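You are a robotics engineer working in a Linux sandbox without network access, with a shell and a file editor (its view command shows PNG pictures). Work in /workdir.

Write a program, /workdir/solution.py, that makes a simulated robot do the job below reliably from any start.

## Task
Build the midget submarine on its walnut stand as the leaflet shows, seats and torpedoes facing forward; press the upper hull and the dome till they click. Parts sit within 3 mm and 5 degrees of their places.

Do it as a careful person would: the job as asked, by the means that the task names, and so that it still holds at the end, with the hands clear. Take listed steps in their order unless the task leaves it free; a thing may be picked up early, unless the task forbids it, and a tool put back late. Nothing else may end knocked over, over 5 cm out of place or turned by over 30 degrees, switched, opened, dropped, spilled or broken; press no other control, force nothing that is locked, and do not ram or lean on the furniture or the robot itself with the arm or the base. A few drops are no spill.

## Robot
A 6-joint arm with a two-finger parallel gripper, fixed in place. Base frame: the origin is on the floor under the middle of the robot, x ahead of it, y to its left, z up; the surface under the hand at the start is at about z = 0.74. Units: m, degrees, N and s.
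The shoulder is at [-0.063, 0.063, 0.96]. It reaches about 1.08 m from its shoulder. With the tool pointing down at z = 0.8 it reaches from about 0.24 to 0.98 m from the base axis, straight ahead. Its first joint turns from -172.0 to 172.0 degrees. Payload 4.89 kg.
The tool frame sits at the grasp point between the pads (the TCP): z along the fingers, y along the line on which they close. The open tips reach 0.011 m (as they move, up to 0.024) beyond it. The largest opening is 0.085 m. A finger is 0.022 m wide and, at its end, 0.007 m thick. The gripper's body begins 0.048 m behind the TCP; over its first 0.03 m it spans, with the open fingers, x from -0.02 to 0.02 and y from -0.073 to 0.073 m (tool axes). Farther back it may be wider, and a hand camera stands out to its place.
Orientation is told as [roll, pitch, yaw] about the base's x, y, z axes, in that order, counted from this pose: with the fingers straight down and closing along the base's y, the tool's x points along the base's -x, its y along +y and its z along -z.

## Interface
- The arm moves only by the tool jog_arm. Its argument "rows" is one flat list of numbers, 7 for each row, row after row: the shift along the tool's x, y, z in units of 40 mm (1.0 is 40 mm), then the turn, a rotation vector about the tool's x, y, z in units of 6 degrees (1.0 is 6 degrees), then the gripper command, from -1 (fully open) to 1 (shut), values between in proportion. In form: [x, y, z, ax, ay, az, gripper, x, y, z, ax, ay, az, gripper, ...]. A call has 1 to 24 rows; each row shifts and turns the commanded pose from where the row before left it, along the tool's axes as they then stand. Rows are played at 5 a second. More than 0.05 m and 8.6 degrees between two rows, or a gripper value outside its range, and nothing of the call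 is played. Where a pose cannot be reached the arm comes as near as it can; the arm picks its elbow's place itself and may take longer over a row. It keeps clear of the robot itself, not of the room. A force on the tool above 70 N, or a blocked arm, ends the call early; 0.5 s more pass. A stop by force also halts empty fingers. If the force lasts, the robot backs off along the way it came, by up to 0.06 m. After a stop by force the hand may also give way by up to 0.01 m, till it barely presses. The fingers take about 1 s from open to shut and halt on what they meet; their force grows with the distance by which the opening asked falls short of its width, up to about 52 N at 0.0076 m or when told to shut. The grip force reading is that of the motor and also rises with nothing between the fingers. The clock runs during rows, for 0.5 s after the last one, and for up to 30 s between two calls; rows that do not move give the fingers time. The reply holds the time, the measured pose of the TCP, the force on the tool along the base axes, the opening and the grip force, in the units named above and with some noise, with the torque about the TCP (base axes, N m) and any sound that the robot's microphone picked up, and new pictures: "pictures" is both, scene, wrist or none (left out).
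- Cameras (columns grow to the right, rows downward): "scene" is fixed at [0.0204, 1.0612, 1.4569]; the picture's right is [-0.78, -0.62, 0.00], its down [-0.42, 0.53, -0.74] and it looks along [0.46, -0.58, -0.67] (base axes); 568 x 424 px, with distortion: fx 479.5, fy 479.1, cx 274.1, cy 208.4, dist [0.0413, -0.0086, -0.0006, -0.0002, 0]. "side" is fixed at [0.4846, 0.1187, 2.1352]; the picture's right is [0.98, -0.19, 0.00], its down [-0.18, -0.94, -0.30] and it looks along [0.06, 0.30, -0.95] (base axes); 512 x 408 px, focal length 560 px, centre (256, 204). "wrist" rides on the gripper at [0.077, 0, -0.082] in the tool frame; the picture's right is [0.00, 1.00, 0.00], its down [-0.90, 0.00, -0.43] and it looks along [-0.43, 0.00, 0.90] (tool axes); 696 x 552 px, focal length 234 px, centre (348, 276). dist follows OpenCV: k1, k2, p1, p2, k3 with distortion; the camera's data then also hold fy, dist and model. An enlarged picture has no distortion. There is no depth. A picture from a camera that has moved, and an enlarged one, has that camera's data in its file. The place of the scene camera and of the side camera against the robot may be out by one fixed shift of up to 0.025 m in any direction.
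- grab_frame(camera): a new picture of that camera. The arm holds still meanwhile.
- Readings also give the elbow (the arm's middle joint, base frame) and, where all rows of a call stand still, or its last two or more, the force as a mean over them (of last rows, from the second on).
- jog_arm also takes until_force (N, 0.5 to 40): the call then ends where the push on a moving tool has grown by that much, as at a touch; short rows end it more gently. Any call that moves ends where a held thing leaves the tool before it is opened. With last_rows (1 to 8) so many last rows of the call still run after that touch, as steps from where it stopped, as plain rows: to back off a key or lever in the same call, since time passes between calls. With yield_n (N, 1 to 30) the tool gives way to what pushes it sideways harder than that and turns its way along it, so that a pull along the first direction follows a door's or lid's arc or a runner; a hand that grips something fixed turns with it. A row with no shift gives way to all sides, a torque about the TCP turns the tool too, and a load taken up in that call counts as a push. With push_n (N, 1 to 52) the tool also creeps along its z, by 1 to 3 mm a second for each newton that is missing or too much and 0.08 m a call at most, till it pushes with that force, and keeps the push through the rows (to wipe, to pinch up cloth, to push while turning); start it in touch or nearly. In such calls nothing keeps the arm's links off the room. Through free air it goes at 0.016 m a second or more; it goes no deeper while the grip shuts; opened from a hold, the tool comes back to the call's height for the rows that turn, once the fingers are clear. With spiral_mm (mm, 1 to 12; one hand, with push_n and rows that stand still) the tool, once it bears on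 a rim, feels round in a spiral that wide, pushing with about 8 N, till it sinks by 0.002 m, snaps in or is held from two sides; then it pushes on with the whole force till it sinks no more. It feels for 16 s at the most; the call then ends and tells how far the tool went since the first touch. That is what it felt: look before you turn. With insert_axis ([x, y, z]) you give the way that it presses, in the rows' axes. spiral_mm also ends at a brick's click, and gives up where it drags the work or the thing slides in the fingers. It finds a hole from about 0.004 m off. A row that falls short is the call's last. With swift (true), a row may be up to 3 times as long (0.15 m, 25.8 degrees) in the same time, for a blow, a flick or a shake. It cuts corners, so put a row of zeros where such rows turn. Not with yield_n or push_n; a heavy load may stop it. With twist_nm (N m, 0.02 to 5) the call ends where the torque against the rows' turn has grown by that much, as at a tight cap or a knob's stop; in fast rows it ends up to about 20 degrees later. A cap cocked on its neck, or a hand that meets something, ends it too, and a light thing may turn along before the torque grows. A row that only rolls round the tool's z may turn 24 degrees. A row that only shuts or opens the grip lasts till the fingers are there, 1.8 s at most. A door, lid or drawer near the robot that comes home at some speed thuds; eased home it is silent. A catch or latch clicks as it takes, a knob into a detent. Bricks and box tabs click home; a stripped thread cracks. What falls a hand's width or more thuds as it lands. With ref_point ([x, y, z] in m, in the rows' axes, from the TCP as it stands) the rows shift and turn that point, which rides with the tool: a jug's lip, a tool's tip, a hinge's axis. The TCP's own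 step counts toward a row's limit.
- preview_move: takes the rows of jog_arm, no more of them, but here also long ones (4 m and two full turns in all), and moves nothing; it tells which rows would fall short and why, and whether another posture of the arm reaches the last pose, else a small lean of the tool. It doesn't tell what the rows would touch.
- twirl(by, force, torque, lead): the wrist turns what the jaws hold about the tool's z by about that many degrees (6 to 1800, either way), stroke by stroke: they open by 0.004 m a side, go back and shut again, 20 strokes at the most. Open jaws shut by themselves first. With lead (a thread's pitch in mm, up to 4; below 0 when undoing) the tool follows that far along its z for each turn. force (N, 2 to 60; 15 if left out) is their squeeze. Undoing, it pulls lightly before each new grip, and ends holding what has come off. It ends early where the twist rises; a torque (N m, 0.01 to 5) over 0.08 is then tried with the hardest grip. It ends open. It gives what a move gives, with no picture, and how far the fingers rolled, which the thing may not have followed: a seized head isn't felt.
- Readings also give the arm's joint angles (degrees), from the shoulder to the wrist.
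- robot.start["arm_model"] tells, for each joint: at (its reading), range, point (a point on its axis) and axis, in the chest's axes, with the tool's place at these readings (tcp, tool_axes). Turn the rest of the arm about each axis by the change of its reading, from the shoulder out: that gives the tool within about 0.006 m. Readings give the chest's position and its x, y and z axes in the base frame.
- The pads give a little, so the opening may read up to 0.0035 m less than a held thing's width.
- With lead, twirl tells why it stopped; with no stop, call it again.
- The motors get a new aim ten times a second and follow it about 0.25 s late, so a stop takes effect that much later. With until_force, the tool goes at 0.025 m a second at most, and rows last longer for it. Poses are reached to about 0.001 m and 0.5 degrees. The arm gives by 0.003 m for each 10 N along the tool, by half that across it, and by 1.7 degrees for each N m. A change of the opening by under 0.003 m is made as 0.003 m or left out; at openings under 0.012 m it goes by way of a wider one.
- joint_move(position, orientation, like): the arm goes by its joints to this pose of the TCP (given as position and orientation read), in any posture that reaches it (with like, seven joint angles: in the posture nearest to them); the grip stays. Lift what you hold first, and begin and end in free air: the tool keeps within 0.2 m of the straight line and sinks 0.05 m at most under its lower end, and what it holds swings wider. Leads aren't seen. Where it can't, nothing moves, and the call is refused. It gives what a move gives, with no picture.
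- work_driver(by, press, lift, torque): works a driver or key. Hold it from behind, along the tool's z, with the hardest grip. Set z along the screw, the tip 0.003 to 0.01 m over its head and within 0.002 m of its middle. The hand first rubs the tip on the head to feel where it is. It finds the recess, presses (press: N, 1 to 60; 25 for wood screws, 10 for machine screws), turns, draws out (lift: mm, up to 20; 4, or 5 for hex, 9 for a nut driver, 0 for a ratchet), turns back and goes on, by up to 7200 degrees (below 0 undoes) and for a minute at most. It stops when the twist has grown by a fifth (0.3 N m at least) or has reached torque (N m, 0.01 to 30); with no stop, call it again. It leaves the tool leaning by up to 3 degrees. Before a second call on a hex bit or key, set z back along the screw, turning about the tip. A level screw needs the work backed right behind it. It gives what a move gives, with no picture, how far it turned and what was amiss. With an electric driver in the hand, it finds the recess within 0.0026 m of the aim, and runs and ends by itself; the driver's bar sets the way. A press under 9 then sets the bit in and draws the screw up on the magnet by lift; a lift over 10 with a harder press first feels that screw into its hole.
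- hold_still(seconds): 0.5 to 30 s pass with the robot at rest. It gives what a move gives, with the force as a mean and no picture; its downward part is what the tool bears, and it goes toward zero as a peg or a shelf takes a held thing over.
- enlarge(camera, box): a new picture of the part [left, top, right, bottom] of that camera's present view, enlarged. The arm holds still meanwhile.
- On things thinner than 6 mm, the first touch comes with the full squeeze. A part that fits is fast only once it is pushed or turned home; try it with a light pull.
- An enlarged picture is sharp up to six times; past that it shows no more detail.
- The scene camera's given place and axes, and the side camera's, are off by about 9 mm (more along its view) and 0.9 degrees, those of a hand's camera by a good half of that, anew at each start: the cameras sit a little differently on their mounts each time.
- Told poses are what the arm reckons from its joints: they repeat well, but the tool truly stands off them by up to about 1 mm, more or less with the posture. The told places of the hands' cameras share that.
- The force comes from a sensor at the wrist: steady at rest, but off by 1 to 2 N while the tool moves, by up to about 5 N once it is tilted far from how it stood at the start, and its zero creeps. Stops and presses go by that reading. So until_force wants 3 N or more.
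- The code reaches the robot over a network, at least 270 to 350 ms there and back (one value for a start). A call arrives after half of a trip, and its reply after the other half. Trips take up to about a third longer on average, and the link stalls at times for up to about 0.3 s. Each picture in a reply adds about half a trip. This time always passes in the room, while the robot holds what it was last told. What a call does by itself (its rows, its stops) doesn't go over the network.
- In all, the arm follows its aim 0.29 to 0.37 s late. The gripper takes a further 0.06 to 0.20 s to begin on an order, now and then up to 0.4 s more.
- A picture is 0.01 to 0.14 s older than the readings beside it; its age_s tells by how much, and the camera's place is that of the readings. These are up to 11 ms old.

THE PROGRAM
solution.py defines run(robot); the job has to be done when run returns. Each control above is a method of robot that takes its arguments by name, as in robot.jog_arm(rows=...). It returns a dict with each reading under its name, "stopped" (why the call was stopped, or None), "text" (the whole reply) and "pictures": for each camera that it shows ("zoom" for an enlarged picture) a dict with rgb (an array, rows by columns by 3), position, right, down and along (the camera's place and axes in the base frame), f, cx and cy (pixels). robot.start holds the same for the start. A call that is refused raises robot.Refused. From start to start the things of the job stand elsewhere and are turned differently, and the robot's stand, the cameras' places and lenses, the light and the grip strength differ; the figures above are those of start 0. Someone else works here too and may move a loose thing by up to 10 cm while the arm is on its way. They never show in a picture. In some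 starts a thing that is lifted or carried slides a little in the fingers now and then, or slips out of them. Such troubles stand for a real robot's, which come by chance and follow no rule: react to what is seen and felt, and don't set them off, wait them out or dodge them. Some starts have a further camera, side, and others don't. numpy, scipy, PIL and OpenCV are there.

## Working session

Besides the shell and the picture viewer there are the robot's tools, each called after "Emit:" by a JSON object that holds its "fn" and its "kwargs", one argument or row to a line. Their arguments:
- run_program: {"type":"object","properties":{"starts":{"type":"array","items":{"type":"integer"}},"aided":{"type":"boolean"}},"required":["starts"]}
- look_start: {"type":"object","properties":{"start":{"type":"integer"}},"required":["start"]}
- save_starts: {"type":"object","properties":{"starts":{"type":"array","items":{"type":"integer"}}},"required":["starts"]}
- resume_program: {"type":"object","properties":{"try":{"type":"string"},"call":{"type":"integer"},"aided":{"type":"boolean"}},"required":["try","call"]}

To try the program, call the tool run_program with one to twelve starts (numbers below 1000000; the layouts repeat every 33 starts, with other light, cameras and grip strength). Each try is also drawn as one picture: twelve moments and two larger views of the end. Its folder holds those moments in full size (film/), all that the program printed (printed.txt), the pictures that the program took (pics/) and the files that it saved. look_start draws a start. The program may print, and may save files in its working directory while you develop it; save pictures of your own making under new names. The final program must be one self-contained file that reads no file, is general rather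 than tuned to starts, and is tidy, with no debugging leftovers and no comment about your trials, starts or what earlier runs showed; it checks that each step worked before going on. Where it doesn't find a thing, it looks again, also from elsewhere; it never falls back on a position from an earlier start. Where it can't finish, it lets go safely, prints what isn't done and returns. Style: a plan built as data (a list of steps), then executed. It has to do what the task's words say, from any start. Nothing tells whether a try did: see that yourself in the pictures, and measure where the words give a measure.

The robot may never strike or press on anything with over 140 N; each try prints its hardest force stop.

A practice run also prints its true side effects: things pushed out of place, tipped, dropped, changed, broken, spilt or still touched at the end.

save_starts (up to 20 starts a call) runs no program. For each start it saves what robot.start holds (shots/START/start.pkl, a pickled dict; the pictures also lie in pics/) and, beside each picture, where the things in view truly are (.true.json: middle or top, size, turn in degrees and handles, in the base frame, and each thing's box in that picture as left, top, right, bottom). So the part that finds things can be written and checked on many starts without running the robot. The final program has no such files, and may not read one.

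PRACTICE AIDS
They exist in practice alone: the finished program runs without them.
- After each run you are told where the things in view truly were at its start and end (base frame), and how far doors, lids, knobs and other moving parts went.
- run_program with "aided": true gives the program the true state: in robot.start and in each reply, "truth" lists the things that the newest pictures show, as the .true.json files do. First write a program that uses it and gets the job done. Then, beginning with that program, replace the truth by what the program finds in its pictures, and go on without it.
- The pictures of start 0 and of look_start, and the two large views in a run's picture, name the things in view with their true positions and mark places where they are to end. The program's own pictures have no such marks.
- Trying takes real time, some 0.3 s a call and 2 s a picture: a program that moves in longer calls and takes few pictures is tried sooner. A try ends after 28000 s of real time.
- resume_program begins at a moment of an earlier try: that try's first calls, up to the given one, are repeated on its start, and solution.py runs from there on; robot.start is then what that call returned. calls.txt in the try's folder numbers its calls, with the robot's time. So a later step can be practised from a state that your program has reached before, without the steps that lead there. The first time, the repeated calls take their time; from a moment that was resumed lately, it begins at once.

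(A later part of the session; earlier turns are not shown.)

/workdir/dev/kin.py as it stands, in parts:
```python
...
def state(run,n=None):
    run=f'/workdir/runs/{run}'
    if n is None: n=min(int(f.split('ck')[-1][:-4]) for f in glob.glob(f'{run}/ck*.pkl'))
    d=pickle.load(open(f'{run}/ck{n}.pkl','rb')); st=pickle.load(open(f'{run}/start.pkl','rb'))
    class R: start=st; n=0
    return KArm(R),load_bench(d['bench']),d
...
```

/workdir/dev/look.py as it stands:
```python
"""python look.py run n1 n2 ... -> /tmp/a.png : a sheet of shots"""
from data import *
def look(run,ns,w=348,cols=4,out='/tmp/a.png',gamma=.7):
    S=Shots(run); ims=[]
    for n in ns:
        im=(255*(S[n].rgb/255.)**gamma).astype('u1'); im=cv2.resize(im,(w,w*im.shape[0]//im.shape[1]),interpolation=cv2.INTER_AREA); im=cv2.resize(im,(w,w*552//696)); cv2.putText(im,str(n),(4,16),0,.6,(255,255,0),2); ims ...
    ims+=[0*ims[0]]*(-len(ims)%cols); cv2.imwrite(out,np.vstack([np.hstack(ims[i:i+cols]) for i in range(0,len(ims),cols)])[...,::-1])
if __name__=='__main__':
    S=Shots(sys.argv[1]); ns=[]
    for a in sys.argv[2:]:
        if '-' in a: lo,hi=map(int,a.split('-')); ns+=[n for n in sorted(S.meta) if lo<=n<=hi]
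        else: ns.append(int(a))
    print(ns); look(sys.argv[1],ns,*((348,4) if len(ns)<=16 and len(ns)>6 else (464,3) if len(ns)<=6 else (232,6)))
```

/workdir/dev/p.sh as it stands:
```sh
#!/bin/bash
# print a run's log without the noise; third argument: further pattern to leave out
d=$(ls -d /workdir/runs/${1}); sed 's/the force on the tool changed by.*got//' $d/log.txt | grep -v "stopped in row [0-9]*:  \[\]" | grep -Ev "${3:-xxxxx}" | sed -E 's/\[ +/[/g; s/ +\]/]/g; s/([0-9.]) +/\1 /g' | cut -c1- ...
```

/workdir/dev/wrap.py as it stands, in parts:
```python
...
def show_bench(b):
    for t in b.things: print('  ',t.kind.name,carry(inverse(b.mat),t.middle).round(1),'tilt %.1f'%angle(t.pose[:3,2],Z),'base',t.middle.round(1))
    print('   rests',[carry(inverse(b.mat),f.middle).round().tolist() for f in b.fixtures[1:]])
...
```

Emit:
{"fn": "run_program", "kwargs": {
  "starts": [3300,3302,3303,3306,3317,3322,3326,3329]
}}

```text
start 3300: the program ran to its end; ended at 1920 s after 816 calls; force stops 0; side effects: none; picture: runs/029_start3300/film.png
truly, at the start (base frame, m): lower hull middle [0.315, 0.592, 0.77], turned -45.0 degrees; blue electric motor middle [0.395, 0.797, 0.764], turned -160.0 degrees; green diesel engine middle [0.451, 0.709, 0.764], turned 129.0 degrees; cream bulkhead middle [0.482, 0.829, 0.766], turned -45.0 degrees; crew seat middle [0.349, 0.688, 0.764], turned 70.0 degrees; red battery bank middle [0.338, 0.83, 0.762], turned -11.0 degrees; cream bulkhead middle [0.433, 0.878, 0.766], turned -45.0 degrees; crew seat middle [0.274, 0.792, 0.764], turned -160.0 degrees; red battery bank middle [0.391, 0.883, 0.762], turned 142.0 degrees; conning tower middle [0.718, 0.444, 0.769], turned 26.0 degrees;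 silver periscope middle [0.815, 0.39, 0.785], turned -45.0 degrees; black air mast middle [0.689, 0.565, 0.772], turned 142.0 degrees; bow casing middle [0.734, 0.331, 0.756], turned -31.0 degrees; tail fin middle [0.96, 0.455, 0.748], turned -116.0 degrees; ring propeller middle [0.867, 0.414, 0.764], turned -67.0 degrees; red-nosed torpedo middle [0.584, 0.727, 0.765], turned -45.0 degrees
truly, at the end (base frame, m): lower hull middle [0.582, 0.577, 0.807], turned -45.0 degrees; blue electric motor middle [0.537, 0.622, 0.823], turned 135.0 degrees; green diesel engine middle [0.561, 0.598, 0.823], turned 135.0 degrees; cream bulkhead middle [0.577, 0.581, 0.825], turned -45.0 degrees; crew seat middle [0.589, 0.57, 0.823], turned -45.0 degrees; red battery bank middle [0.632, 0.527, 0.822], turned -45.0 degrees; cream bulkhead middle [0.618, 0.541, 0.825], turned -45.0 degrees; crew seat middle [0.607, 0.552, 0.823], turned -45.0 degrees; red battery bank middle [0.654, 0.505, 0.821], turned 135.0 degrees; conning tower middle [0.596, 0.564, 0.867], turned -45.0 degrees; silver periscope middle [0.615, 0.545, 0.901], turned -45.0 degrees; black air mast middle [0.576, 0.584, 0.888], turned 141.0 degrees; bow casing middle [0.653, 0.506, 0.855], turned -45.0 degrees; tail fin middle [0.492, 0.667, 0.856], turned -45.0 degrees; ring propeller middle [0.467, 0.692, 0.818], turned -45.0 degrees; red-nosed torpedo middle [0.562, 0.53, 0.806], turned -45.0 degrees

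start 3302: the program ran to its end; ended at 1626 s after 670 calls; force stops 0; side effects: none; picture: runs/029_start3302/film.png
truly, at the start (base frame, m): lower hull middle [0.376, 0.494, 0.77], turned -45.0 degrees; blue electric motor middle [0.52, 0.779, 0.76], turned 174.0 degrees; green diesel engine middle [0.488, 0.559, 0.764], turned 134.0 degrees; cream bulkhead middle [0.518, 0.723, 0.766], turned -45.0 degrees; crew seat middle [0.374, 0.699, 0.764], turned -19.0 degrees; red battery bank middle [0.425, 0.589, 0.762], turned 164.0 degrees; cream bulkhead middle [0.468, 0.772, 0.766], turned -45.0 degrees; crew seat middle [0.567, 0.621, 0.764], turned -112.0 degrees; red battery bank middle [0.4, 0.659, 0.762], turned -39.0 degrees; conning tower middle [0.803, 0.338, 0.769], turned 89.0 degrees; silver periscope middle [0.85, 0.284, 0.785], turned -45.0 degrees; black air mast middle [0.943, 0.353, 0.762], turned -63.0 degrees; bow casing middle [0.785, 0.244, 0.756], turned -12.0 degrees; tail fin middle [0.717, 0.331, 0.767], turned -43.0 degrees; ring propeller middle [0.847, 0.205, 0.764], turned 128.0 degrees; red-nosed torpedo middle [0.619, 0.621, 0.765], turned -45.0 degrees
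truly, at the end (base frame, m): lower hull middle [0.617, 0.471, 0.807], turned -45.0 degrees; blue electric motor middle [0.572, 0.516, 0.823], turned 135.0 degrees; green diesel engine middle [0.595, 0.493, 0.823], turned 135.0 degrees; cream bulkhead middle [0.612, 0.476, 0.825], turned -45.0 degrees; crew seat middle [0.641, 0.447, 0.823], turned -45.0 degrees; red battery bank middle [0.667, 0.422, 0.822], turned 135.0 degrees; cream bulkhead middle [0.653, 0.436, 0.825], turned -45.0 degrees; crew seat middle [0.624, 0.464, 0.823], turned -45.0 degrees; red battery bank middle [0.689, 0.4, 0.821], turned -45.0 degrees; conning tower middle [0.63, 0.458, 0.867], turned -45.0 degrees; silver periscope middle [0.65, 0.439, 0.901], turned -46.0 degrees; black air mast middle [0.61, 0.479, 0.888], turned -62.0 degrees; bow casing middle [0.688, 0.401, 0.855], turned -45.0 degrees; tail fin middle [0.527, 0.561, 0.856], turned -45.0 degrees; ring propeller middle [0.501, 0.586, 0.818], turned 135.0 degrees; red-nosed torpedo middle [0.597, 0.424, 0.806], turned -45.0 degrees

start 3303: the program ran to its end; ended at 1699 s after 727 calls; force stops 0; side effects: none; picture: runs/029_start3303/film.png
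truly, at the start (base frame, m): lower hull middle [0.341, 0.6, 0.77], turned -45.0 degrees; blue electric motor middle [0.363, 0.735, 0.764], turned -66.0 degrees; green diesel engine middle [0.281, 0.796, 0.764], turned 32.0 degrees; cream bulkhead middle [0.482, 0.829, 0.766], turned -45.0 degrees; crew seat middle [0.444, 0.781, 0.764], turned 54.0 degrees; red battery bank middle [0.465, 0.725, 0.762], turned 1.0 degrees; cream bulkhead middle [0.433, 0.878, 0.766], turned -45.0 degrees; crew seat middle [0.443, 0.954, 0.751], turned 39.0 degrees; red battery bank middle [0.383, 0.813, 0.762], turned 78.0 degrees; conning tower middle [0.782, 0.23, 0.769], turned 141.0 degrees; silver periscope middle [0.815, 0.39, 0.785], turned -45.0 degrees; black air mast middle [0.794, 0.459, 0.772], turned 110.0 degrees; bow casing middle [0.918, 0.419, 0.756], turned 144.0 degrees; tail fin middle [0.896, 0.29, 0.745], turned -134.0 degrees; ring propeller middle [0.694, 0.351, 0.764], turned 9.0 degrees; red-nosed torpedo middle [0.584, 0.727, 0.765], turned -45.0 degrees
truly, at the end (base frame, m): lower hull middle [0.583, 0.58, 0.807], turned -45.0 degrees; blue electric motor middle [0.538, 0.624, 0.823], turned -45.0 degrees; green diesel engine middle [0.562, 0.601, 0.823], turned -45.0 degrees; cream bulkhead middle [0.579, 0.584, 0.825], turned -45.0 degrees; crew seat middle [0.59, 0.572, 0.823], turned -45.0 degrees; red battery bank middle [0.633, 0.53, 0.822], turned -45.0 degrees; cream bulkhead middle [0.619, 0.543, 0.825], turned -45.0 degrees; crew seat middle [0.608, 0.555, 0.823], turned -45.0 degrees; red battery bank middle [0.655, 0.508, 0.821], turned 134.0 degrees; conning tower middle [0.782, 0.23, 0.769], turned 142.0 degrees; silver periscope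 middle [0.815, 0.39, 0.785], turned -45.0 degrees; black air mast middle [0.794, 0.459, 0.772], turned 110.0 degrees; bow casing middle [0.918, 0.419, 0.756], turned 144.0 degrees; tail fin middle [0.534, 0.509, 0.755], turned -141.0 degrees; ring propeller middle [0.694, 0.352, 0.764], turned 9.0 degrees; red-nosed torpedo middle [0.584, 0.727, 0.765], turned -45.0 degrees

start 3306: the program ran to its end; ended at 1612 s after 666 calls; force stops 0; side effects: none; picture: runs/029_start3306/film.png
truly, at the start (base frame, m): lower hull middle [0.27, 0.6, 0.77], turned -45.0 degrees; blue electric motor middle [0.415, 0.746, 0.764], turned 40.0 degrees; green diesel engine middle [0.313, 0.899, 0.764], turned 93.0 degrees; cream bulkhead middle [0.412, 0.829, 0.766], turned -45.0 degrees; crew seat middle [0.281, 0.829, 0.764], turned -166.0 degrees; red battery bank middle [0.313, 0.701, 0.762], turned 79.0 degrees; cream bulkhead middle [0.362, 0.878, 0.766], turned -45.0 degrees; crew seat middle [0.326, 0.762, 0.764], turned 130.0 degrees; red battery bank middle [0.188, 0.827, 0.753], turned 18.0 degrees; conning tower middle [0.67, 0.324, 0.769], turned -83.0 degrees; silver periscope middle [0.744, 0.39, 0.785], turned -45.0 degrees; black air mast middle [0.503, 0.261, 0.762], turned 113.0 degrees; bow casing middle [0.704, 0.215, 0.755], turned 136.0 degrees; tail fin middle [0.803, 0.419, 0.767], turned 76.0 degrees; ring propeller middle [0.706, 0.434, 0.764], turned 149.0 degrees; red-nosed torpedo middle [0.513, 0.727, 0.765], turned -45.0 degrees
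truly, at the end (base frame, m): lower hull middle [0.511, 0.577, 0.807], turned -45.0 degrees; blue electric motor middle [0.466, 0.622, 0.823], turned -45.0 degrees; green diesel engine middle [0.49, 0.598, 0.823], turned 135.0 degrees; cream bulkhead middle [0.506, 0.582, 0.825], turned -45.0 degrees; crew seat middle [0.536, 0.553, 0.823], turned -45.0 degrees; red battery bank middle [0.562, 0.527, 0.822], turned 135.0 degrees; cream bulkhead middle [0.548, 0.541, 0.825], turned -45.0 degrees; crew seat middle [0.518, 0.571, 0.823], turned -45.0 degrees; red battery bank middle [0.584, 0.506, 0.821], turned -45.0 degrees; conning tower middle [0.525, 0.565, 0.867], turned -45.0 degrees; silver periscope middle [0.544, 0.545, 0.901], turned -46.0 degrees; black air mast middle [0.505, 0.585, 0.888], turned 114.0 degrees; bow casing middle [0.583, 0.507, 0.855], turned -44.0 degrees; tail fin middle [0.421, 0.667, 0.856], turned -44.0 degrees; ring propeller middle [0.395, 0.692, 0.818], turned 135.0 degrees; red-nosed torpedo middle [0.491, 0.53, 0.806], turned -45.0 degrees

start 3317: the program ran to its end; ended at 1486 s after 637 calls; force stops 0; side effects: none; picture: runs/029_start3317/film.png
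truly, at the start (base frame, m): lower hull middle [0.235, 0.494, 0.77], turned -45.0 degrees; blue electric motor middle [0.215, 0.774, 0.752], turned 161.0 degrees; green diesel engine middle [0.358, 0.834, 0.753], turned -74.0 degrees; cream bulkhead middle [0.376, 0.723, 0.766], turned -45.0 degrees; crew seat middle [0.337, 0.731, 0.764], turned 104.0 degrees; red battery bank middle [0.329, 0.66, 0.762], turned 148.0 degrees; cream bulkhead middle [0.327, 0.772, 0.766], turned -45.0 degrees; crew seat middle [0.347, 0.579, 0.764], turned -129.0 degrees; red battery bank middle [0.26, 0.624, 0.762], turned 102.0 degrees; conning tower middle [0.601, 0.215, 0.769], turned -45.0 degrees; silver periscope middle [0.709, 0.284, 0.785], turned -45.0 degrees; black air mast middle [0.8, 0.245, 0.762], turned 176.0 degrees; bow casing middle [0.456, 0.144, 0.749], turned -35.0 degrees; tail fin middle [0.607, 0.383, 0.767], turned -147.0 degrees; ring propeller middle [0.673, 0.303, 0.764], turned -153.0 degrees; red-nosed torpedo middle [0.478, 0.621, 0.765], turned -45.0 degrees
truly, at the end (base frame, m): lower hull middle [0.475, 0.472, 0.807], turned -45.0 degrees; blue electric motor middle [0.431, 0.516, 0.823], turned -45.0 degrees; green diesel engine middle [0.454, 0.493, 0.823], turned -45.0 degrees; cream bulkhead middle [0.376, 0.723, 0.766], turned -45.0 degrees; crew seat middle [0.168, 0.592, 0.764], turned 0.0 degrees; red battery bank middle [0.526, 0.421, 0.822], turned 135.0 degrees; cream bulkhead middle [0.327, 0.772, 0.766], turned -45.0 degrees; crew seat middle [0.488, 0.47, 0.826], turned -45.0 degrees; red battery bank middle [0.548, 0.4, 0.821], turned 135.0 degrees; conning tower middle [0.601, 0.215, 0.769], turned -45.0 degrees; silver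 periscope middle [0.709, 0.284, 0.785], turned -45.0 degrees; black air mast middle [0.8, 0.245, 0.762], turned 176.0 degrees; bow casing middle [0.456, 0.144, 0.749], turned -35.0 degrees; tail fin middle [0.607, 0.383, 0.767], turned -147.0 degrees; ring propeller middle [0.673, 0.303, 0.764], turned -153.0 degrees; red-nosed torpedo middle [0.478, 0.621, 0.765], turned -45.0 degrees

start 3322: the program ran to its end; ended at 1584 s after 651 calls; force stops 0; side effects: none; picture: runs/029_start3322/film.png
truly, at the start (base frame, m): lower hull middle [0.251, 0.548, 0.77], turned 136.0 degrees; blue electric motor middle [0.387, 0.569, 0.764], turned -44.0 degrees; green diesel engine middle [0.39, 0.706, 0.764], turned 160.0 degrees; cream bulkhead middle [0.447, 0.723, 0.766], turned -45.0 degrees; crew seat middle [0.253, 0.735, 0.751], turned -67.0 degrees; red battery bank middle [0.313, 0.75, 0.762], turned 88.0 degrees; cream bulkhead middle [0.397, 0.772, 0.766], turned -45.0 degrees; crew seat middle [0.313, 0.622, 0.764], turned 138.0 degrees; red battery bank middle [0.483, 0.629, 0.762], turned 159.0 degrees; conning tower middle [0.735, 0.352, 0.769], turned -77.0 degrees; silver periscope middle [0.779, 0.284, 0.785], turned -45.0 degrees; black air mast middle [0.888, 0.314, 0.772], turned -60.0 degrees; bow casing middle [0.681, 0.261, 0.756], turned 120.0 degrees; tail fin middle [0.848, 0.205, 0.762], turned -15.0 degrees; ring propeller middle [0.844, 0.361, 0.764], turned 170.0 degrees; red-nosed torpedo middle [0.549, 0.621, 0.765], turned -45.0 degrees
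truly, at the end (base frame, m): lower hull middle [0.546, 0.471, 0.807], turned -45.0 degrees; blue electric motor middle [0.501, 0.516, 0.823], turned -45.0 degrees; green diesel engine middle [0.524, 0.492, 0.823], turned 135.0 degrees; cream bulkhead middle [0.541, 0.476, 0.825], turned -45.0 degrees; crew seat middle [0.57, 0.447, 0.823], turned -45.0 degrees; red battery bank middle [0.618, 0.4, 0.821], turned 135.0 degrees; cream bulkhead middle [0.582, 0.435, 0.825], turned -45.0 degrees; crew seat middle [0.553, 0.464, 0.823], turned -45.0 degrees; red battery bank middle [0.596, 0.421, 0.822], turned 135.0 degrees; conning tower middle [0.559, 0.459, 0.867], turned -45.0 degrees; silver periscope middle [0.578, 0.44, 0.901], turned -45.0 degrees; black air mast middle [0.539, 0.479, 0.888], turned -59.0 degrees; bow casing middle [0.617, 0.401, 0.855], turned -45.0 degrees; tail fin middle [0.456, 0.561, 0.856], turned -45.0 degrees; ring propeller middle [0.43, 0.586, 0.818], turned 135.0 degrees; red-nosed torpedo middle [0.525, 0.425, 0.806], turned -45.0 degrees

start 3326: the program ran to its end; ended at 2781 s after 1173 calls; force stops 0; side effects: none; picture: runs/029_start3326/film.png
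truly, at the start (base frame, m): lower hull middle [0.27, 0.6, 0.77], turned -45.0 degrees; blue electric motor middle [0.336, 0.953, 0.758], turned -79.0 degrees; green diesel engine middle [0.293, 0.812, 0.764], turned 169.0 degrees; cream bulkhead middle [0.412, 0.829, 0.766], turned -45.0 degrees; crew seat middle [0.297, 0.73, 0.764], turned 120.0 degrees; red battery bank middle [0.419, 0.721, 0.762], turned 6.0 degrees; cream bulkhead middle [0.362, 0.878, 0.766], turned -45.0 degrees; crew seat middle [0.211, 0.865, 0.75], turned -66.0 degrees; red battery bank middle [0.366, 0.648, 0.762], turned 22.0 degrees; conning tower middle [0.678, 0.294, 0.769], turned -49.0 degrees; silver periscope middle [0.744, 0.39, 0.785], turned -45.0 degrees; black air mast middle [0.788, 0.393, 0.772], turned 55.0 degrees; bow casing middle [0.837, 0.385, 0.756], turned -115.0 degrees; tail fin middle [0.63, 0.418, 0.767], turned -66.0 degrees; ring propeller middle [0.751, 0.345, 0.764], turned -58.0 degrees; red-nosed torpedo middle [0.513, 0.727, 0.765], turned -45.0 degrees
truly, at the end (base frame, m): lower hull middle [0.51, 0.578, 0.807], turned -45.0 degrees; blue electric motor middle [0.465, 0.622, 0.823], turned 135.0 degrees; green diesel engine middle [0.489, 0.599, 0.823], turned 135.0 degrees; cream bulkhead middle [0.506, 0.582, 0.825], turned -45.0 degrees; crew seat middle [0.517, 0.571, 0.823], turned -45.0 degrees; red battery bank middle [0.583, 0.506, 0.821], turned -45.0 degrees; cream bulkhead middle [0.547, 0.542, 0.825], turned -45.0 degrees; crew seat middle [0.535, 0.554, 0.823], turned -45.0 degrees; red battery bank middle [0.561, 0.528, 0.822], turned -45.0 degrees; conning tower middle [0.524, 0.564, 0.867], turned -45.0 degrees; silver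 periscope middle [0.543, 0.545, 0.901], turned -53.0 degrees; black air mast middle [0.504, 0.585, 0.888], turned 57.0 degrees; bow casing middle [0.582, 0.507, 0.855], turned -45.0 degrees; tail fin middle [0.42, 0.667, 0.856], turned -45.0 degrees; ring propeller middle [0.394, 0.692, 0.818], turned -45.0 degrees; red-nosed torpedo middle [0.49, 0.531, 0.806], turned -45.0 degrees

start 3329: the program ran to its end; ended at 2372 s after 1051 calls; force stops 0; side effects: none; picture: runs/029_start3329/film.png
truly, at the start (base frame, m): lower hull middle [0.305, 0.494, 0.77], turned -45.0 degrees; blue electric motor middle [0.454, 0.598, 0.764], turned 93.0 degrees; green diesel engine middle [0.308, 0.74, 0.764], turned -114.0 degrees; cream bulkhead middle [0.447, 0.723, 0.766], turned -45.0 degrees; crew seat middle [0.373, 0.622, 0.764], turned -15.0 degrees; red battery bank middle [0.32, 0.655, 0.762], turned 69.0 degrees; cream bulkhead middle [0.397, 0.772, 0.766], turned -45.0 degrees; crew seat middle [0.39, 0.56, 0.764], turned 26.0 degrees; red battery bank middle [0.392, 0.818, 0.762], turned -1.0 degrees; conning tower middle [0.799, 0.196, 0.769], turned -146.0 degrees; silver periscope middle [0.779, 0.284, 0.785], turned -45.0 degrees; black air mast middle [0.911, 0.298, 0.772], turned 88.0 degrees; bow casing middle [0.678, 0.305, 0.756], turned 118.0 degrees; tail fin middle [0.656, 0.239, 0.767], turned -108.0 degrees; ring propeller middle [0.667, 0.204, 0.756], turned -135.0 degrees; red-nosed torpedo middle [0.549, 0.621, 0.765], turned -45.0 degrees
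truly, at the end (base frame, m): lower hull middle [0.546, 0.471, 0.807], turned -45.0 degrees; blue electric motor middle [0.502, 0.515, 0.823], turned 135.0 degrees; green diesel engine middle [0.525, 0.492, 0.823], turned -45.0 degrees; cream bulkhead middle [0.542, 0.475, 0.825], turned -45.0 degrees; crew seat middle [0.553, 0.463, 0.823], turned -45.0 degrees; red battery bank middle [0.597, 0.42, 0.822], turned 135.0 degrees; cream bulkhead middle [0.583, 0.434, 0.825], turned -45.0 degrees; crew seat middle [0.571, 0.446, 0.823], turned -45.0 degrees; red battery bank middle [0.618, 0.399, 0.821], turned -45.0 degrees; conning tower middle [0.56, 0.458, 0.867], turned -45.0 degrees; silver periscope middle [0.579, 0.439, 0.901], turned -45.0 degrees; black air mast middle [0.54, 0.478, 0.888], turned 89.0 degrees; bow casing middle [0.617, 0.399, 0.855], turned -45.0 degrees; tail fin middle [0.456, 0.56, 0.856], turned -45.0 degrees; ring propeller middle [0.431, 0.586, 0.818], turned -45.0 degrees; red-nosed torpedo middle [0.593, 0.491, 0.806], turned -45.0 degrees
```

```bash
cd /workdir; for r in 3300 3302 3303 3306; do echo "=== $r"; dev/p.sh 029_start$r 150 "^    |checkpoint|^  (in|press|seated|rocked|RESULT|stock)|^TAKE.*final 1|ODD|^   #"; done; grep -h mem= runs/029_*/log.txt | sed 's/.*mem=//' | sort -n | tail -1
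```

```text
=== 3300
upper hull: it slipped out of the fingers
upper hull: the upper hull is not where it was
TAKE tail fin final 0 cost 20.9 w 12.9 open 23/23 tilt 23>23 tip [10.9 -0. 6.1] axis [0. 1. 0.] #487 t=1113
dome: it has slid too far in the fingers
The submarine is built.
=== 3302
TAKE engine final 0 cost 5.7 w 35.2 open 45/45 tilt 15>14 tip [0. 0.9 8.3] axis [-1. -0. -0.] #152 t=341
TAKE dome final 0 cost 10.5 w 21.8 open 32/32 tilt 40>45 tip [-3.9 -0. 5.] axis [0. 1. 0.] #532 t=1259
The submarine is built.
=== 3303
lower hull: it does not sit in its place
TAKE seat final 0 cost 14.4 w 25.2 open 35/35 tilt 30>31 tip [-4.1 -0. 10.6] axis [-0. -1. -0.] #348 t=752
TAKE tail fin final 0 cost 14.3 w 28.0 open 38/38 tilt 3>3 tip [0. 5.4 7.2] axis [-1. 0. -0.] #494 t=1130
tail fin: it slipped out of the fingers
tail fin: there is no way to hold it
tail fin: there is no way to hold it
tail fin: there is no way to hold it
tail fin: there is no way to hold it
Not done: tail fin, bow casing, conning tower, air mast, periscope, dome, propeller, port torpedo, starboard torpedo.
=== 3306
TAKE battery final 0 cost 14.8 w 27.2 open 37/37 tilt 0>0 tip [0. 8.4 12.5] axis [-1. 0. -0.] #213 t=483
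TAKE battery final 0 cost 11.6 w 27.2 open 37/37 tilt 58>44 tip [0. 4. 8.5] axis [-1. -0. -0.] #233 t=542
The submarine is built.
1228
```

```bash
cd /workdir; for r in 3317 3322 3326 3329; do echo "=== $r"; dev/p.sh 029_start$r 150 "^    |checkpoint|^  (in|press|seated|rocked|RESULT|stock)|^TAKE.*final 1|ODD|^   #"; done; grep -l thud runs/029_*/log.txt
```

```text
=== 3317
TAKE engine final 0 cost 14.8 w 35.2 open 45/45 tilt 0>0 tip [0. 8.4 11.5] axis [-1. 0. -0.] #156 t=365
TAKE engine final 0 cost 9.6 w 35.2 open 45/45 tilt 45>44 tip [0. 3. 8.5] axis [-1. -0. -0.] #175 t=427
aft battery: the battery is not where it was
aft seat: it slipped out of the fingers
aft seat: the arm fell short of its aim
aft seat: the arm fell short of its aim
aft seat: the arm fell short of its aim
aft seat: the arm fell short of its aim
aft seat: the arm fell short of its aim
Not done: aft seat, fore seat, aft bulkhead, fore bulkhead, upper hull, tail fin, bow casing, conning tower, air mast, periscope, dome, propeller, por
=== 3322
TAKE dome final 0 cost 9.0 w 21.8 open 32/32 tilt 42>30 tip [-5.6 -0. 3.5] axis [0. -1. -0.] #518 t=1212
The submarine is built.
=== 3326
aft seat: it slipped out of the fingers
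TAKE seat final 0 cost 10.3 w 21.1 open 31/31 tilt 44>45 tip [0. -0.2 8.5] axis [1. 0. 0.] #293 t=679
aft seat: it slipped out of the fingers
TAKE seat final 0 cost 10.3 w 21.1 open 31/31 tilt 44>45 tip [0. -0.2 8.5] axis [1. 0. 0.] #353 t=808
TAKE seat final 0 cost 16.7 w 25.2 open 35/35 tilt 0>60 tip [0.3 -0. 8.8] axis [-0. -1. 0.] #409 t=981
upper hull: the upper hull has shifted in the fingers
upper hull: the upper hull has shifted in the fingers
upper hull: it slipped out of the fingers
upper hull: the upper hull has shifted in the fingers
periscope: it slipped out of the fingers
TAKE periscope final 0 cost 7.1 w 11.0 open 21/21 tilt 14>45 tip [-1.8 0. 24.5] axis [0. 1. 0.] #1005 t=2351
The submarine is built.
=== 3329
lower hull: it slipped out of the fingers
aft battery: the battery is not where it was
fore seat: the seat is not where it was
fore seat: the seat is not where it was
fore seat: the seat is not where it was
tail fin: it does not sit in its place
tail fin: the upper hull is not where it was
propeller: it slipped out of the fingers
The submarine is built.
runs/029_start3300/log.txt
runs/029_start3303/log.txt
runs/029_start3326/log.txt
runs/029_start3329/log.txt
```

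```bash
cd /workdir; dev/p.sh 029_start3317 230 | awk '/before aft battery/{f=1} f' | head -120 | grep -v "^    square\|^    align\|^  press"
```

```text
== checkpoint 211 before aft battery t=536 cpu=120 mem=1217
    measure battery #216: t[-0.01 0. 0.] r[0. -0.01 0.01] sup 0.81 len 395
TAKE battery final 1 cost -0.0 w 25.2 open 35/31 tilt 0>0 tip [-0. -0. 12.7] axis [0. 1. 0.] #216 t=550
    sight battery #218: t[-0.06 0.07 -0.] r[-0. -0. -0.02] sup 0.03 len 361
    sight whole #219: t[0.09 -0.01 0.] r[0. 0. 0.01] sup 0.04 len 356
aft battery: the battery is not where it was
    seek battery 1.05 [-212. -23. 14.] tilt 0
  stock taken t=631 cpu=137
== checkpoint 262 before aft battery t=631 cpu=137 mem=1217
    measure battery #266: t[0. 0. -0.] r[0. -0. 0.] sup 0.79 len 379
TAKE battery final 1 cost -0.0 w 25.2 open 35/31 tilt 0>0 tip [-0. -0. 12.7] axis [0. 1. 0.] #266 t=641
    sight battery #268: t[-0.26 0.04 -0.01] r[-0. -0. -0.06] sup 0.79 len 359
    held: op 25.2 f 39.4
    load #273 t[0.28 0.06 0.01] r[-0.01 -0.13 0.] 0.92/160 | t[0.05 0.03 0.35] r[-0.07 -0.15 -0.01] 0.92/160 | t[0.06 0.03 0.35] r[-0.08 -0.18 -0.02] 0.92/160 |
    sight lower hull #274: t[-0.37 0.11 -0.] r[-0. 0. 0.08] sup 0.81 len 616
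  in -1.0 t[0.47 -0.04 -0.96] r[0.28 0.1 0.07] #280
  RESULT battery square t[0.24 -0.04 -0.31] r[-0. 0. 0.1] 0.81/348
== checkpoint 286 before fore battery t=688 cpu=144 mem=1217
    measure battery #294: t[0. 0. -0.] r[0. -0. 0.] sup 0.82 len 404
TAKE battery final 1 cost -0.0 w 25.2 open 35/31 tilt 0>0 tip [-0. -0. 12.7] axis [0. -1. 0.] #294 t=707
    sight battery #296: t[0.14 -0.01 -0.02] r[0. -0. -0.06] sup 0.82 len 360
    held: op 25.2 f 39.1
    load #301 t[-0.24 -0.02 -0.] r[0. 0.25 -0.] 0.89/159 | t[-0.11 0.02 0.21] r[0.08 0.34 -0.06] 0.88/161 | t[-0.1 0. 0.22] r[0.05 0.31 -0.04] 0.88/159 |
    sight lower hull #302: t[1.16 0.06 0.] r[0. -0. -0.04] sup 0.89 len 322
  in -1.3 t[-0.36 -0.06 -1.23] r[-0.01 0.09 0.22] #311
  RESULT battery square t[0.06 0.18 -0.47] r[-0. 0. 0.09] 0.78/338
== checkpoint 317 before aft seat t=766 cpu=156 mem=1217
    measure seat #321: t[-0. -0. -0.] r[-0.01 -0. 0.01] sup 0.68 len 263
TAKE seat final 1 cost 3.2 w 21.1 open 31/27 tilt 15>15 tip [8.7 0. 16.7] axis [0. -1. -0.] #321 t=776
    sight seat #324: t[-0.04 0.14 -0.04] r[0. -0. -0.06] sup 0.64 len 300
    held: op 20.6 f 39.1
   #328 jog_arm t=803.6 {} 24 [493.5 454.6 874.8] [0.2, -14.9, 135.1] F [1.0, -0.6, -0.7] M [0.1, 0.16, 0.06] op 0.0101 0.1 | stopped in row 24: the held thing left the tool; the commanded pose is now the measured one [] 
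aft seat: it slipped out of the fingers
    seek seat 0.30 [-329. -265. -1.] tilt 167
  stock taken t=888 cpu=178
== checkpoint 373 before aft seat t=888 cpu=178 mem=1217
    measure seat #377: t[-0. 0. 0.] r[0.01 -0. -0.] sup 0.66 len 297
TAKE seat final 1 cost 1.0 w 21.1 open 31/27 tilt 1>0 tip [-0.5 0. 16.2] axis [0. 1. 0.] #377 t=898
    sight seat #380: t[-0.23 -0.05 -0.01] r[-0. 0. -0.17] sup 0.75 len 258
    held: op 20.6 f 39.3
aft seat: the arm fell short of its aim
    load #387 t[0.05 0.06 -0.] r[-0.02 0.54 0.01] 0.81/127 | t[-0.15 0.01 0.38] r[-0.15 0.42 0.04] 0.79/127 | t[-0.21 0. 0.4] r[-0.15 0.56 0.05] 0.79/127 |
    seek seat 0.32 [343. -258. -6.] tilt 152
  stock taken t=1012 cpu=199
== checkpoint 432 before aft seat t=1012 cpu=199 mem=1217
    measure seat #436: t[0. -0. -0.] r[-0.01 -0. -0.] sup 0.63 len 269
TAKE seat final 1 cost 0.8 w 21.1 open 31/27 tilt 0>0 tip [-0.5 0. 16.2] axis [0. 1. 0.] #436 t=1021
    sight seat #438: t[0.13 0.01 0.01] r[0. 0. -0.02] sup 0.73 len 257
    held: op 20.6 f 39.2
aft seat: the arm fell short of its aim
    load #445 t[-0.01 0.1 -0.] r[0. -0.45 -0.01] 0.81/126 | t[0.18 0.11 -0.29] r[0.01 -0.5 -0.07] 0.81/127 | t[0.25 0.11 -0.32] r[0.01 -0.7 -0.07] 0.82/128 |
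    seek seat 0.34 [-330. -253. -16.] tilt 178
    seek tail fin 0.38 [148. 73. 16.] tilt 0
  stock taken t=1144 cpu=225
    measure lower hull #501: t[0.02 -0.03 -1.33] r[-0.04 -0.14 -0.12] sup 0.67 len 2055
  RESULT nameplate square t[-0.2 -0.05 0.18] r[0. -0. -0.12] 0.88/133
    measure motor #501: t[0.83 -1.5 -0.11] r[-5.07 -0.73 0.03] sup 0.64 len 260
  RESULT motor square t[0.38 0.27 -0.2] r[-0. 0. 0.07] 0.64/258
    measure engine #501: t[0.01 0.35 1.02] r[0.69 0.3 -0.09] sup 0.64 len 570
  RESULT engine square t[-0.05 -0.07 0.52] r[0. 0. -0.07] 0.64/572
  RESULT battery square t[0.22 -0.07 0.28] r[0. 0. 0.06] 0.73/346
  RESULT battery square t[0.25 0.08 0.13] r[0. 0. 0.07] 0.72/291
== checkpoint 501 before aft seat t=1165 cpu=235 mem=1217
    measure seat #505: t[-0.01 0. 0.01] r[0.02 0.02 0.01] sup 0.71 len 252
TAKE seat final 1 cost 0.8 w 21.1 open 31/27 tilt 0>0 tip [-0.5 0. 16.2] axis [0. 1. 0.] #505 t=1182
    sight seat #507: t[0.23 -0.34 0.] r[0. 0. -0.06] sup 0.75 len 258
    held: op 21.3 f 39.0
aft seat: the arm fell short of its aim
    load #513 t[0.17 0.05 0.] r[-0.01 -0.53 -0.] 0.78/128 | t[0.24 0.01 -0.09] r[-0.11 -0.65 -0.01] 0.78/128 | t[0.35 0.02 -0.14] r[-0.1 -0.94 -0.01] 0.80/127 |
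    seek seat 0.21 [2. -257. 4.] tilt 112
  stock taken t=1296 cpu=255
== checkpoint 560 before aft seat t=1296 cpu=255 mem=1217
    measure seat #564: t[-0. 0. 0.] r[-0.01 -0. -0.01] sup 0.65 len 271
TAKE seat final 1 cost 1.7 w 21.1 open 31/27 tilt 0>0 tip [-0.5 0. 16.2] axis [0. -1. 0.] #564 t=1305
    sight seat #566: t[0.07 0.24 -0.] r[0. 0. -0.01] sup 0.69 len 280
    held: op 20.6 f 39.4
aft seat: the arm fell short of its aim
    load #574 t[-0.28 -0.03 -0.] r[-0.01 -0.03 -0.01] 0.62/133 | t[-0.27 -0.04 0.14] r[-0.05 0.7 -0.06] 0.60/133 | t[-0.53 -0.05 0.03] r[-0.05 1.4 -0.07] 0.60/132 |
    seek seat 0.30 [355. -269. -5.] tilt 113
  stock taken t=1424 cpu=276
== checkpoint 619 before aft seat t=1424 cpu=276 mem=1217
    measure seat #623: t[-0. -0. 0.] r[-0.01 0.01 -0.] sup 0.68 len 264
TAKE seat final 1 cost 2.1 w 21.1 open 31/27 tilt 0>0 tip [-0.5 0. 16.2] axis [0. -1. 0.] #623 t=1434
    sight seat #625: t[-0.08 -0.05 0.] r[-0. -0. 0.18] sup 0.67 len 281
    held: op 20.6 f 38.5
aft seat: the arm fell short of its aim
    load #633 t[-0.28 -0.04 -0.] r[-0.01 0. -0.02] 0.60/129 | t[-0.27 -0.07 0.16] r[-0.1 0.69 -0.11] 0.59/129 | t[-0.51 -0.07 0.03] r[-0.11 1.34 -0.12] 0.59/128 |
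Not done: aft seat, fore seat, aft bulkhead, fore bulkhead, upper hull, tail fin, bow casing, conning tower, air mast, periscope, dome, propeller, port torpedo, starboard torpedo.
```

```bash
cd /workdir; sed -n '378,390p' runs/029_start3317/calls.txt; cd dev; python - <<'EOF'
from kin import *
import sol
arm,bench,d=state('029_start3317',373); show_bench(bench)
EOF
python look.py 029_start3317 329-346 
```

```text
378 908.2 s jog_arm
379 909.7 s jog_arm
380 910.1 s enlarge
381 912.8 s jog_arm
382 915.5 s jog_arm
383 918.0 s jog_arm
384 924.0 s jog_arm
385 926.0 s jog_arm
386 931.4 s jog_arm
387 931.7 s enlarge
388 935.6 s jog_arm
389 937.2 s jog_arm
390 939.1 s jog_arm
   stand [ 0.2 34.1 22.8] tilt 0.0 base [474.9 460.4 773.9]
   upper hull [ 192.2 -129.5   17.3] tilt 0.7 base [495.  208.8 768.4]
   torpedo [112.4 150.5  14.3] tilt 0.2 base [636.5 463.3 765.4]
   torpedo [-111.8  150.3   13.9] tilt 0.1 base [477.9 621.7 765. ]
   conning tower [264.  -49.4  18.7] tilt 0.4 base [602.4 214.7 769.8]
   seat [-289.3  128.1   14.6] tilt 0.3 base [336.6 731.5 765.7]
   propeller [251.7  63.3  14.5] tilt 0.3 base [673.5 303.2 765.6]
   bulkhead [-325.2  150.1   16. ] tilt 0.2 base [326.8 772.4 767.1]
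   bulkhead [-255.3  150.    16. ] tilt 0.3 base [376.2 722.9 767.1]
   bow casing [ 210.9 -201.7   -1.5] tilt 89.3 base [457.2 144.6 749.6]
   tail fin [147.6  73.3  16.7] tilt 0.2 base [606.9 383.8 767.8]
   dome [357.3 -34.7  10.3] tilt 0.6 base [678.9 159.2 761.4]
   air mast [382.4 112.3  12.4] tilt 0.5 base [800.5 245.4 763.5]
   periscope [289.6  75.3  35.4] tilt 0.2 base [708.7 284.8 786.5]
   nameplate [  0.3 -10.3  30.9] tilt 0.0 base [443.5 428.8 782. ]
   lower hull [-7.2 42.5 59.2] tilt 0.1 base [475.6 471.5 810.3]
   motor [-70.6  42.5  75.1] tilt 0.1 base [430.7 516.3 826.2]
   engine [-37.9  42.3  75.2] tilt 0.1 base [453.8 493.  826.3]
   battery [63.5 42.7 73.6] tilt 0.1 base [525.8 421.6 824.7]
   battery [94.4 43.  73.4] tilt 0.1 base [547.8 400.  824.5]
   seat [-329.1 -265.2   -1.2] tilt 168.0 base [ 30.4 481.5 749.9]
   rests [[-35.0, 306.0, 139.0], [152.0, -68.0, 4.0], [292.0, 78.0, 7.0], [346.0, 77.0, 7.0], [282.0, 127.0, 6.0], [-151.0, 141.0, 7.0], [-61.0, 141.0, 7.0], [74.0, 141.0, 7.0], [163.0, 140.0, 7.0], [-324.0, 152.0, 6.0], [-253.0, 152.0, 6.0], [282.0, 158.0, 6.0], [-234.0, -121.0, 4.0], [-123.0, -121.0, 4.0], [-234.0, -98.0, 4.0], [-123.0, -98.0, 4.0]]
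[330, 333, 335, 338, 339, 341, 342, 344, 345]
```

View /tmp/a.png

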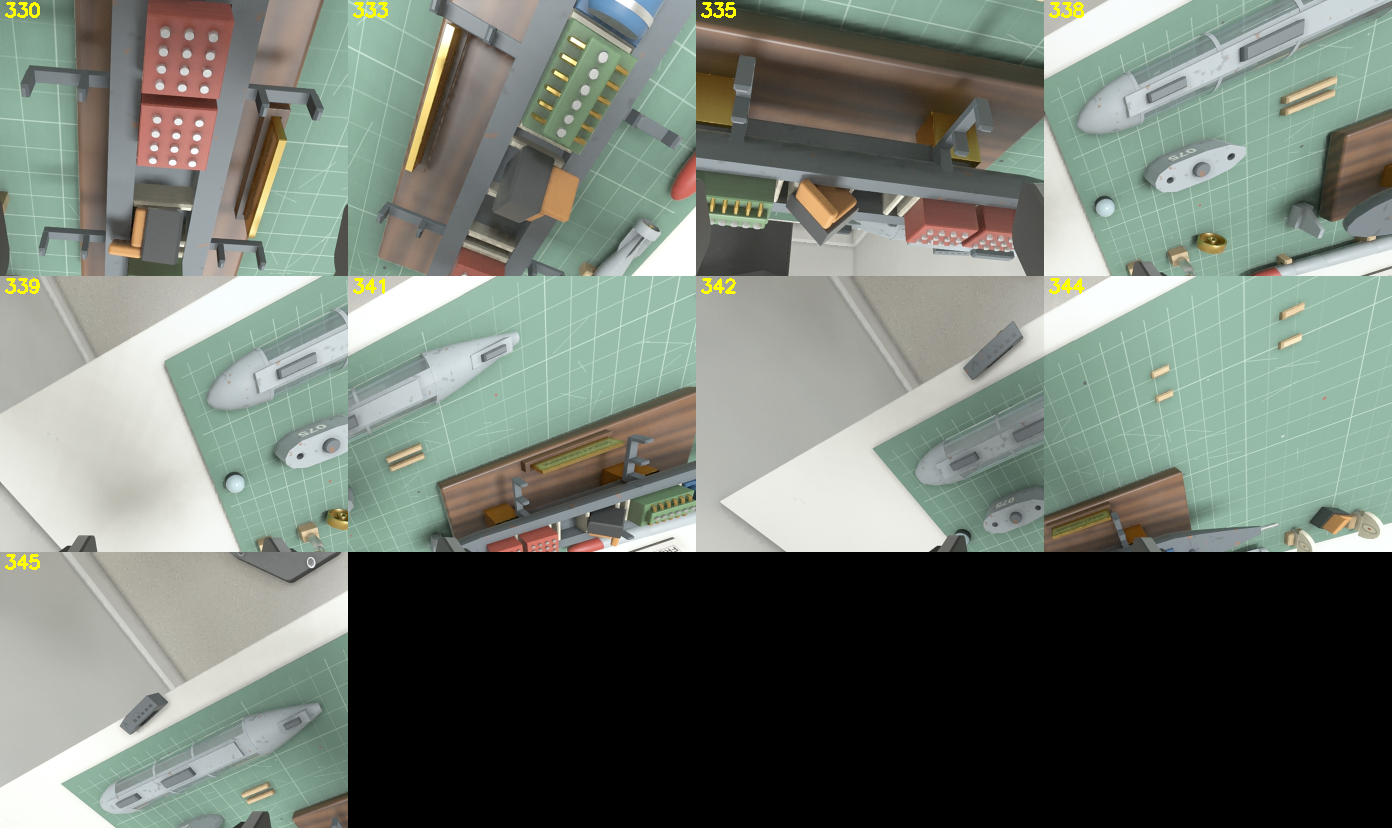

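```bash
cd /workdir; for d in runs/02[0-9]_start*; do [ -f $d/log.txt ] && awk -v d=${d#runs/} '/^TAKE/{t=$0} /held:/{h=$0} /left the tool/{l=$0} /slipped out/{print d, substr(t,1,120), "|", h; print "      ", substr(l,1,200); l=""}' $d/log.txt; done | sed -E 's/ +/ /g; s/the commanded pose.*//' ; grep -h thud runs/029*/log.txt | cut -c1-250
```

```text
021_start9 | 
 #105 jog_arm t=213.5 {} 12 [405.8 548.6 868.5] [0.3, -0.1, -44.9] F [-1.1, 1.0, 0.1] M [-0.13, -0.1, 0.01] op 0.0397 0.0 | stopped in row 4: the held thing left the tool; 
021_start9 | 
 #156 jog_arm t=297.9 {} 5 [386.9 541.9 824.1] [6.0, 1.8, -39.9] F [-0.3, 0.9, -0.9] M [-0.13, -0.05, -0.03] op 0.04 0.1 | stopped in row 5: the held thing left the tool; 
025_start5 TAKE lower hull final 1 cost 0.0 w 48.0 open 58/54 tilt 0>0 tip [ 12. 0. -13.] axis [0. 1. 0.] #89 t=177 | held: op 47.7 f 44.3
 #95 jog_arm t=193.5 {} 12 [394.7 542.2 867.9] [0.2, 0.4, -45.3] F [0.2, -0.4, 0.0] M [0.06, 0.02, 0.0] op 0.0403 0.0 | stopped in row 5: the held thing left the tool; 
026_start0 TAKE nameplate final 1 cost -0.0 w 4.1 open 14/10 tilt 0>0 tip [ 0. -0. 8.7] axis [ 0. -1. 0.] #64 t=121 | 
 #69 jog_arm t=135.5 {'until_force': 8.0} 8 [616.3 391.3 811.1] [-0.2, -0.1, 135.1] F [0.7, 0.5, 0.1] M [-0.09, 0.09, -0.01] op 0.0 37.0 | stopped in row 8: the held thing left the tool; the command
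026_start0 TAKE bulkhead final 0 cost 9.2 w 39.0 open 49/49 tilt 0>59 tip [-0.7 0. 15.5] axis [0. 1. 0.] #439 t=953 | held: op 38.9 f 31.2
 #445 jog_arm t=977.1 {} 16 [459.8 485.1 795.9] [-0.2, 60.5, -90.2] F [1.8, 2.2, 0.5] M [-0.31, 0.1, 0.26] op 0.0308 0.1 | stopped in row 16: the held thing left the tool; 
026_start7 TAKE nameplate final 1 cost 0.0 w 4.1 open 14/10 tilt 6>0 tip [ 0. -0. 7.2] axis [0. 1. 0.] #131 t=233 | held: op 3.9 f 41.6
 #137 jog_arm t=248.4 {} 8 [440.9 427.2 816.7] [0.0, 0.1, -44.9] F [0.2, -0.4, 1.0] M [0.04, 0.02, 0.01] op 0.0 36.6 | stopped in row 8: the held thing left the tool; 
026_start9 TAKE bulkhead final 1 cost 2.3 w 39.0 open 49/45 tilt 14>15 tip [ 0.1 0. 15.8] axis [ 0. -1. -0.] #424 t=903 | held: op 37.1 f 38.4
 #435 jog_arm t=929.7 {} 4 [657.6 501.5 878.5] [0.1, -14.9, 135.0] F [-0.6, 1.2, 1.9] M [-0.22, -0.02, 0.0] op 0.0312 0.0 | stopped in row 4: the held thing left the tool; 
026_start9 TAKE nameplate final 1 cost 0.7 w 4.1 open 14/8 tilt 6>0 tip [-0. -0. 16.1] axis [0. 1. 0.] #659 t=1282 | held: op 37.1 f 38.4
 #665 jog_arm t=1297.3 {'until_force': 8.0} 8 [580.7 495. 836.2] [6.0, 0.1, -45.0] F [-0.7, 0.6, -0.4] M [-0.1, -0.1, -0.03] op 0.0 35.3 | stopped in row 7: the held thing left the tool; the comman
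027_start23 TAKE nameplate final 1 cost 0.0 w 4.1 open 14/10 tilt 0>0 tip [ 0. -0. 8.9] axis [ 0. -1. 0.] #64 t=126 | 
 #70 jog_arm t=144.9 {'until_force': 8.0} 8 [510.5 355. 811.1] [-0.1, -0.2, 134.9] F [0.1, 0.5, -1.0] M [-0.07, 0.0, -0.04] op 0.0 32.7 | stopped in row 8: the held thing left the tool; the command
027_start4 TAKE seat final 1 cost 0.8 w 21.1 open 31/27 tilt 1>0 tip [-0.5 0. 16.2] axis [ 0. -1. 0.] #281 t=612 | held: op 20.9 f 47.9
 #288 jog_arm t=632.3 {} 21 [451.8 659.4 916. ] [-0.8, -0.9, 96.7] F [-0.8, 0.3, -0.7] M [-0.05, -0.1, -0.02] op 0.0133 0.0 | stopped in row 11: the held thing left the tool; 
029_start3300 TAKE upper hull final 1 cost 0.6 w 10.0 open 20/16 tilt 0>0 tip [ 7. 0. 27.4] axis [0. 1. 0.] #326 t=776 | held: op 9.9 f 32.4
 #332 jog_arm t=791.3 {} 15 [596.6 428.3 927.8] [0.1, -0.1, -45.1] F [-0.8, 0.3, 0.3] M [-0.04, -0.14, -0.01] op 0.0008 0.0 | stopped in row 9: the held thing left the tool; 
029_start3303 TAKE tail fin final 1 cost 8.5 w 28.0 open 38/34 tilt 56>45 tip [ 0. -8.5 1.1] axis [-1. -0. -0.] #513 t=1188 | held: op 28.0 f 41.8
 #520 jog_arm t=1219.6 {} 24 [516.1 510.7 899.2] [21.7, 20.1, 0.1] F [1.8, -1.5, -0.1] M [0.17, 0.17, 0.05] op 0.0199 0.1 | stopped in row 13: the held thing left the tool; 
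029_start3317 TAKE seat final 1 cost 3.2 w 21.1 open 31/27 tilt 15>15 tip [ 8.7 0. 16.7] axis [ 0. -1. -0.] #321 t=776 | held: op 20.6 f 39.1
 #328 jog_arm t=803.6 {} 24 [493.5 454.6 874.8] [0.2, -14.9, 135.1] F [1.0, -0.6, -0.7] M [0.1, 0.16, 0.06] op 0.0101 0.1 | stopped in row 24: the held thing left the tool; 
029_start3326 TAKE seat final 1 cost 1.0 w 21.1 open 31/27 tilt 0>0 tip [-0.5 0. 16.2] axis [0. 1. 0.] #236 t=564 | held: op 20.8 f 37.7
 #242 jog_arm t=584.4 {} 24 [305.6 722.8 915.5] [-0.1, 0.6, 113.6] F [-0.1, -0.2, -0.1] M [0.01, 0.01, 0.0] op 0.0128 0.0 | stopped in row 7: the held thing left the tool; 
029_start3326 TAKE seat final 0 cost 10.3 w 21.1 open 31/31 tilt 44>45 tip [ 0. -0.2 8.5] axis [1. 0. 0.] #293 t=679 | held: op 21.2 f 37.8
 #299 jog_arm t=706.5 {} 21 [323.9 637.2 831.2] [-1.1, -39.3, 73.2] F [1.0, -1.9, -0.7] M [0.29, 0.13, 0.12] op 0.0128 0.0 | stopped in row 5: the held thing left the tool; 
029_start3326 TAKE upper hull final 1 cost 0.6 w 10.0 open 20/16 tilt 0>0 tip [ 7. 0. 27.4] axis [ 0. -1. 0.] #649 t=1586 | held: op 10.0 f 39.8
 #655 jog_arm t=1603.3 {'until_force': 8.0} 8 [523.1 331.9 831. ] [0.0, 0.4, 131.7] F [0.6, -0.8, 0.0] M [0.12, 0.08, -0.02] op 0.0008 0.1 | stopped in row 8: the held thing left the tool; the comma
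029_start3326 TAKE periscope final 1 cost -0.1 w 11.0 open 21/17 tilt 0>0 tip [ 0. 0. 15.] axis [ 0. -1. 0.] #947 t=2235 | held: op 10.8 f 31.5
 #953 jog_arm t=2250.8 {} 16 [648.1 463.9 964.6] [-0.3, 0.1, 44.6] F [1.2, -1.4, -0.6] M [0.2, 0.17, -0.01] op 0.0032 0.1 | stopped in row 10: the held thing left the tool; 
029_start3329 TAKE lower hull final 1 cost 0.0 w 48.0 open 58/54 tilt 0>0 tip [ 12. 0. -13.] axis [ 0. -1. 0.] #90 t=194 | held: op 47.7 f 40.9
 #97 jog_arm t=219.3 {} 14 [557.4 456.8 867.3] [0.1, -0.4, 135.0] F [-0.4, -0.7, 0.2] M [0.1, -0.07, -0.01] op 0.0403 0.0 | stopped in row 12: the held thing left the tool; 
029_start3329 TAKE propeller final 1 cost 6.1 w 29.8 open 40/36 tilt 30>59 tip [0.6 0. 0.3] axis [ 0. -1. -0.] #922 t=2072 | held: op 29.4 f 41.1
 #928 jog_arm t=2092.9 {} 24 [636.2 271.8 979.8] [-18.8, 27.0, 8.5] F [0.7, -0.3, 0.2] M [0.07, 0.11, -0.04] op 0.0218 0.0 | stopped in row 10: the held thing left the tool; 
   #332 jog_arm t=791.3 {} 15 [596.6 428.3 927.8] [0.1, -0.1, -45.1] F [-0.8, 0.3, 0.3] M [-0.04, -0.14, -0.01] op 0.0008 0.0 | stopped in row 9: the held thing left the tool; the commanded pose is now the measured one ['heard: thud'] 
   #332 ODD ['heard: thud'] ['heard', 'stopped in row 9']
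   #520 jog_arm t=1219.6 {} 24 [516.1 510.7 899.2] [21.7, 20.1, 0.1] F [1.8, -1.5, -0.1] M [0.17, 0.17, 0.05] op 0.0199 0.1 | stopped in row 13: the held thing left the tool; the commanded pose is now the measured one ['heard: thud'] 
   #520 ODD ['heard: thud'] ['heard', 'stopped in row 13']
   #242 jog_arm t=584.4 {} 24 [305.6 722.8 915.5] [-0.1, 0.6, 113.6] F [-0.1, -0.2, -0.1] M [0.01, 0.01, 0.0] op 0.0128 0.0 | stopped in row 7: the held thing left the tool; the commanded pose is now the measured one ['heard: thud'] 
   #242 ODD ['heard: thud'] ['heard', 'stopped in row 7']
   #953 jog_arm t=2250.8 {} 16 [648.1 463.9 964.6] [-0.3, 0.1, 44.6] F [1.2, -1.4, -0.6] M [0.2, 0.17, -0.01] op 0.0032 0.1 | stopped in row 10: the held thing left the tool; the commanded pose is now the measured one ['heard: thud'] 
   #953 ODD ['heard: thud'] ['heard', 'stopped in row 10']
   #928 jog_arm t=2092.9 {} 24 [636.2 271.8 979.8] [-18.8, 27.0, 8.5] F [0.7, -0.3, 0.2] M [0.07, 0.11, -0.04] op 0.0218 0.0 | stopped in row 10: the held thing left the tool; the commanded pose is now the measured one ['heard: thud'] 
   #928 ODD ['heard: thud'] ['heard', 'stopped in row 10']
```

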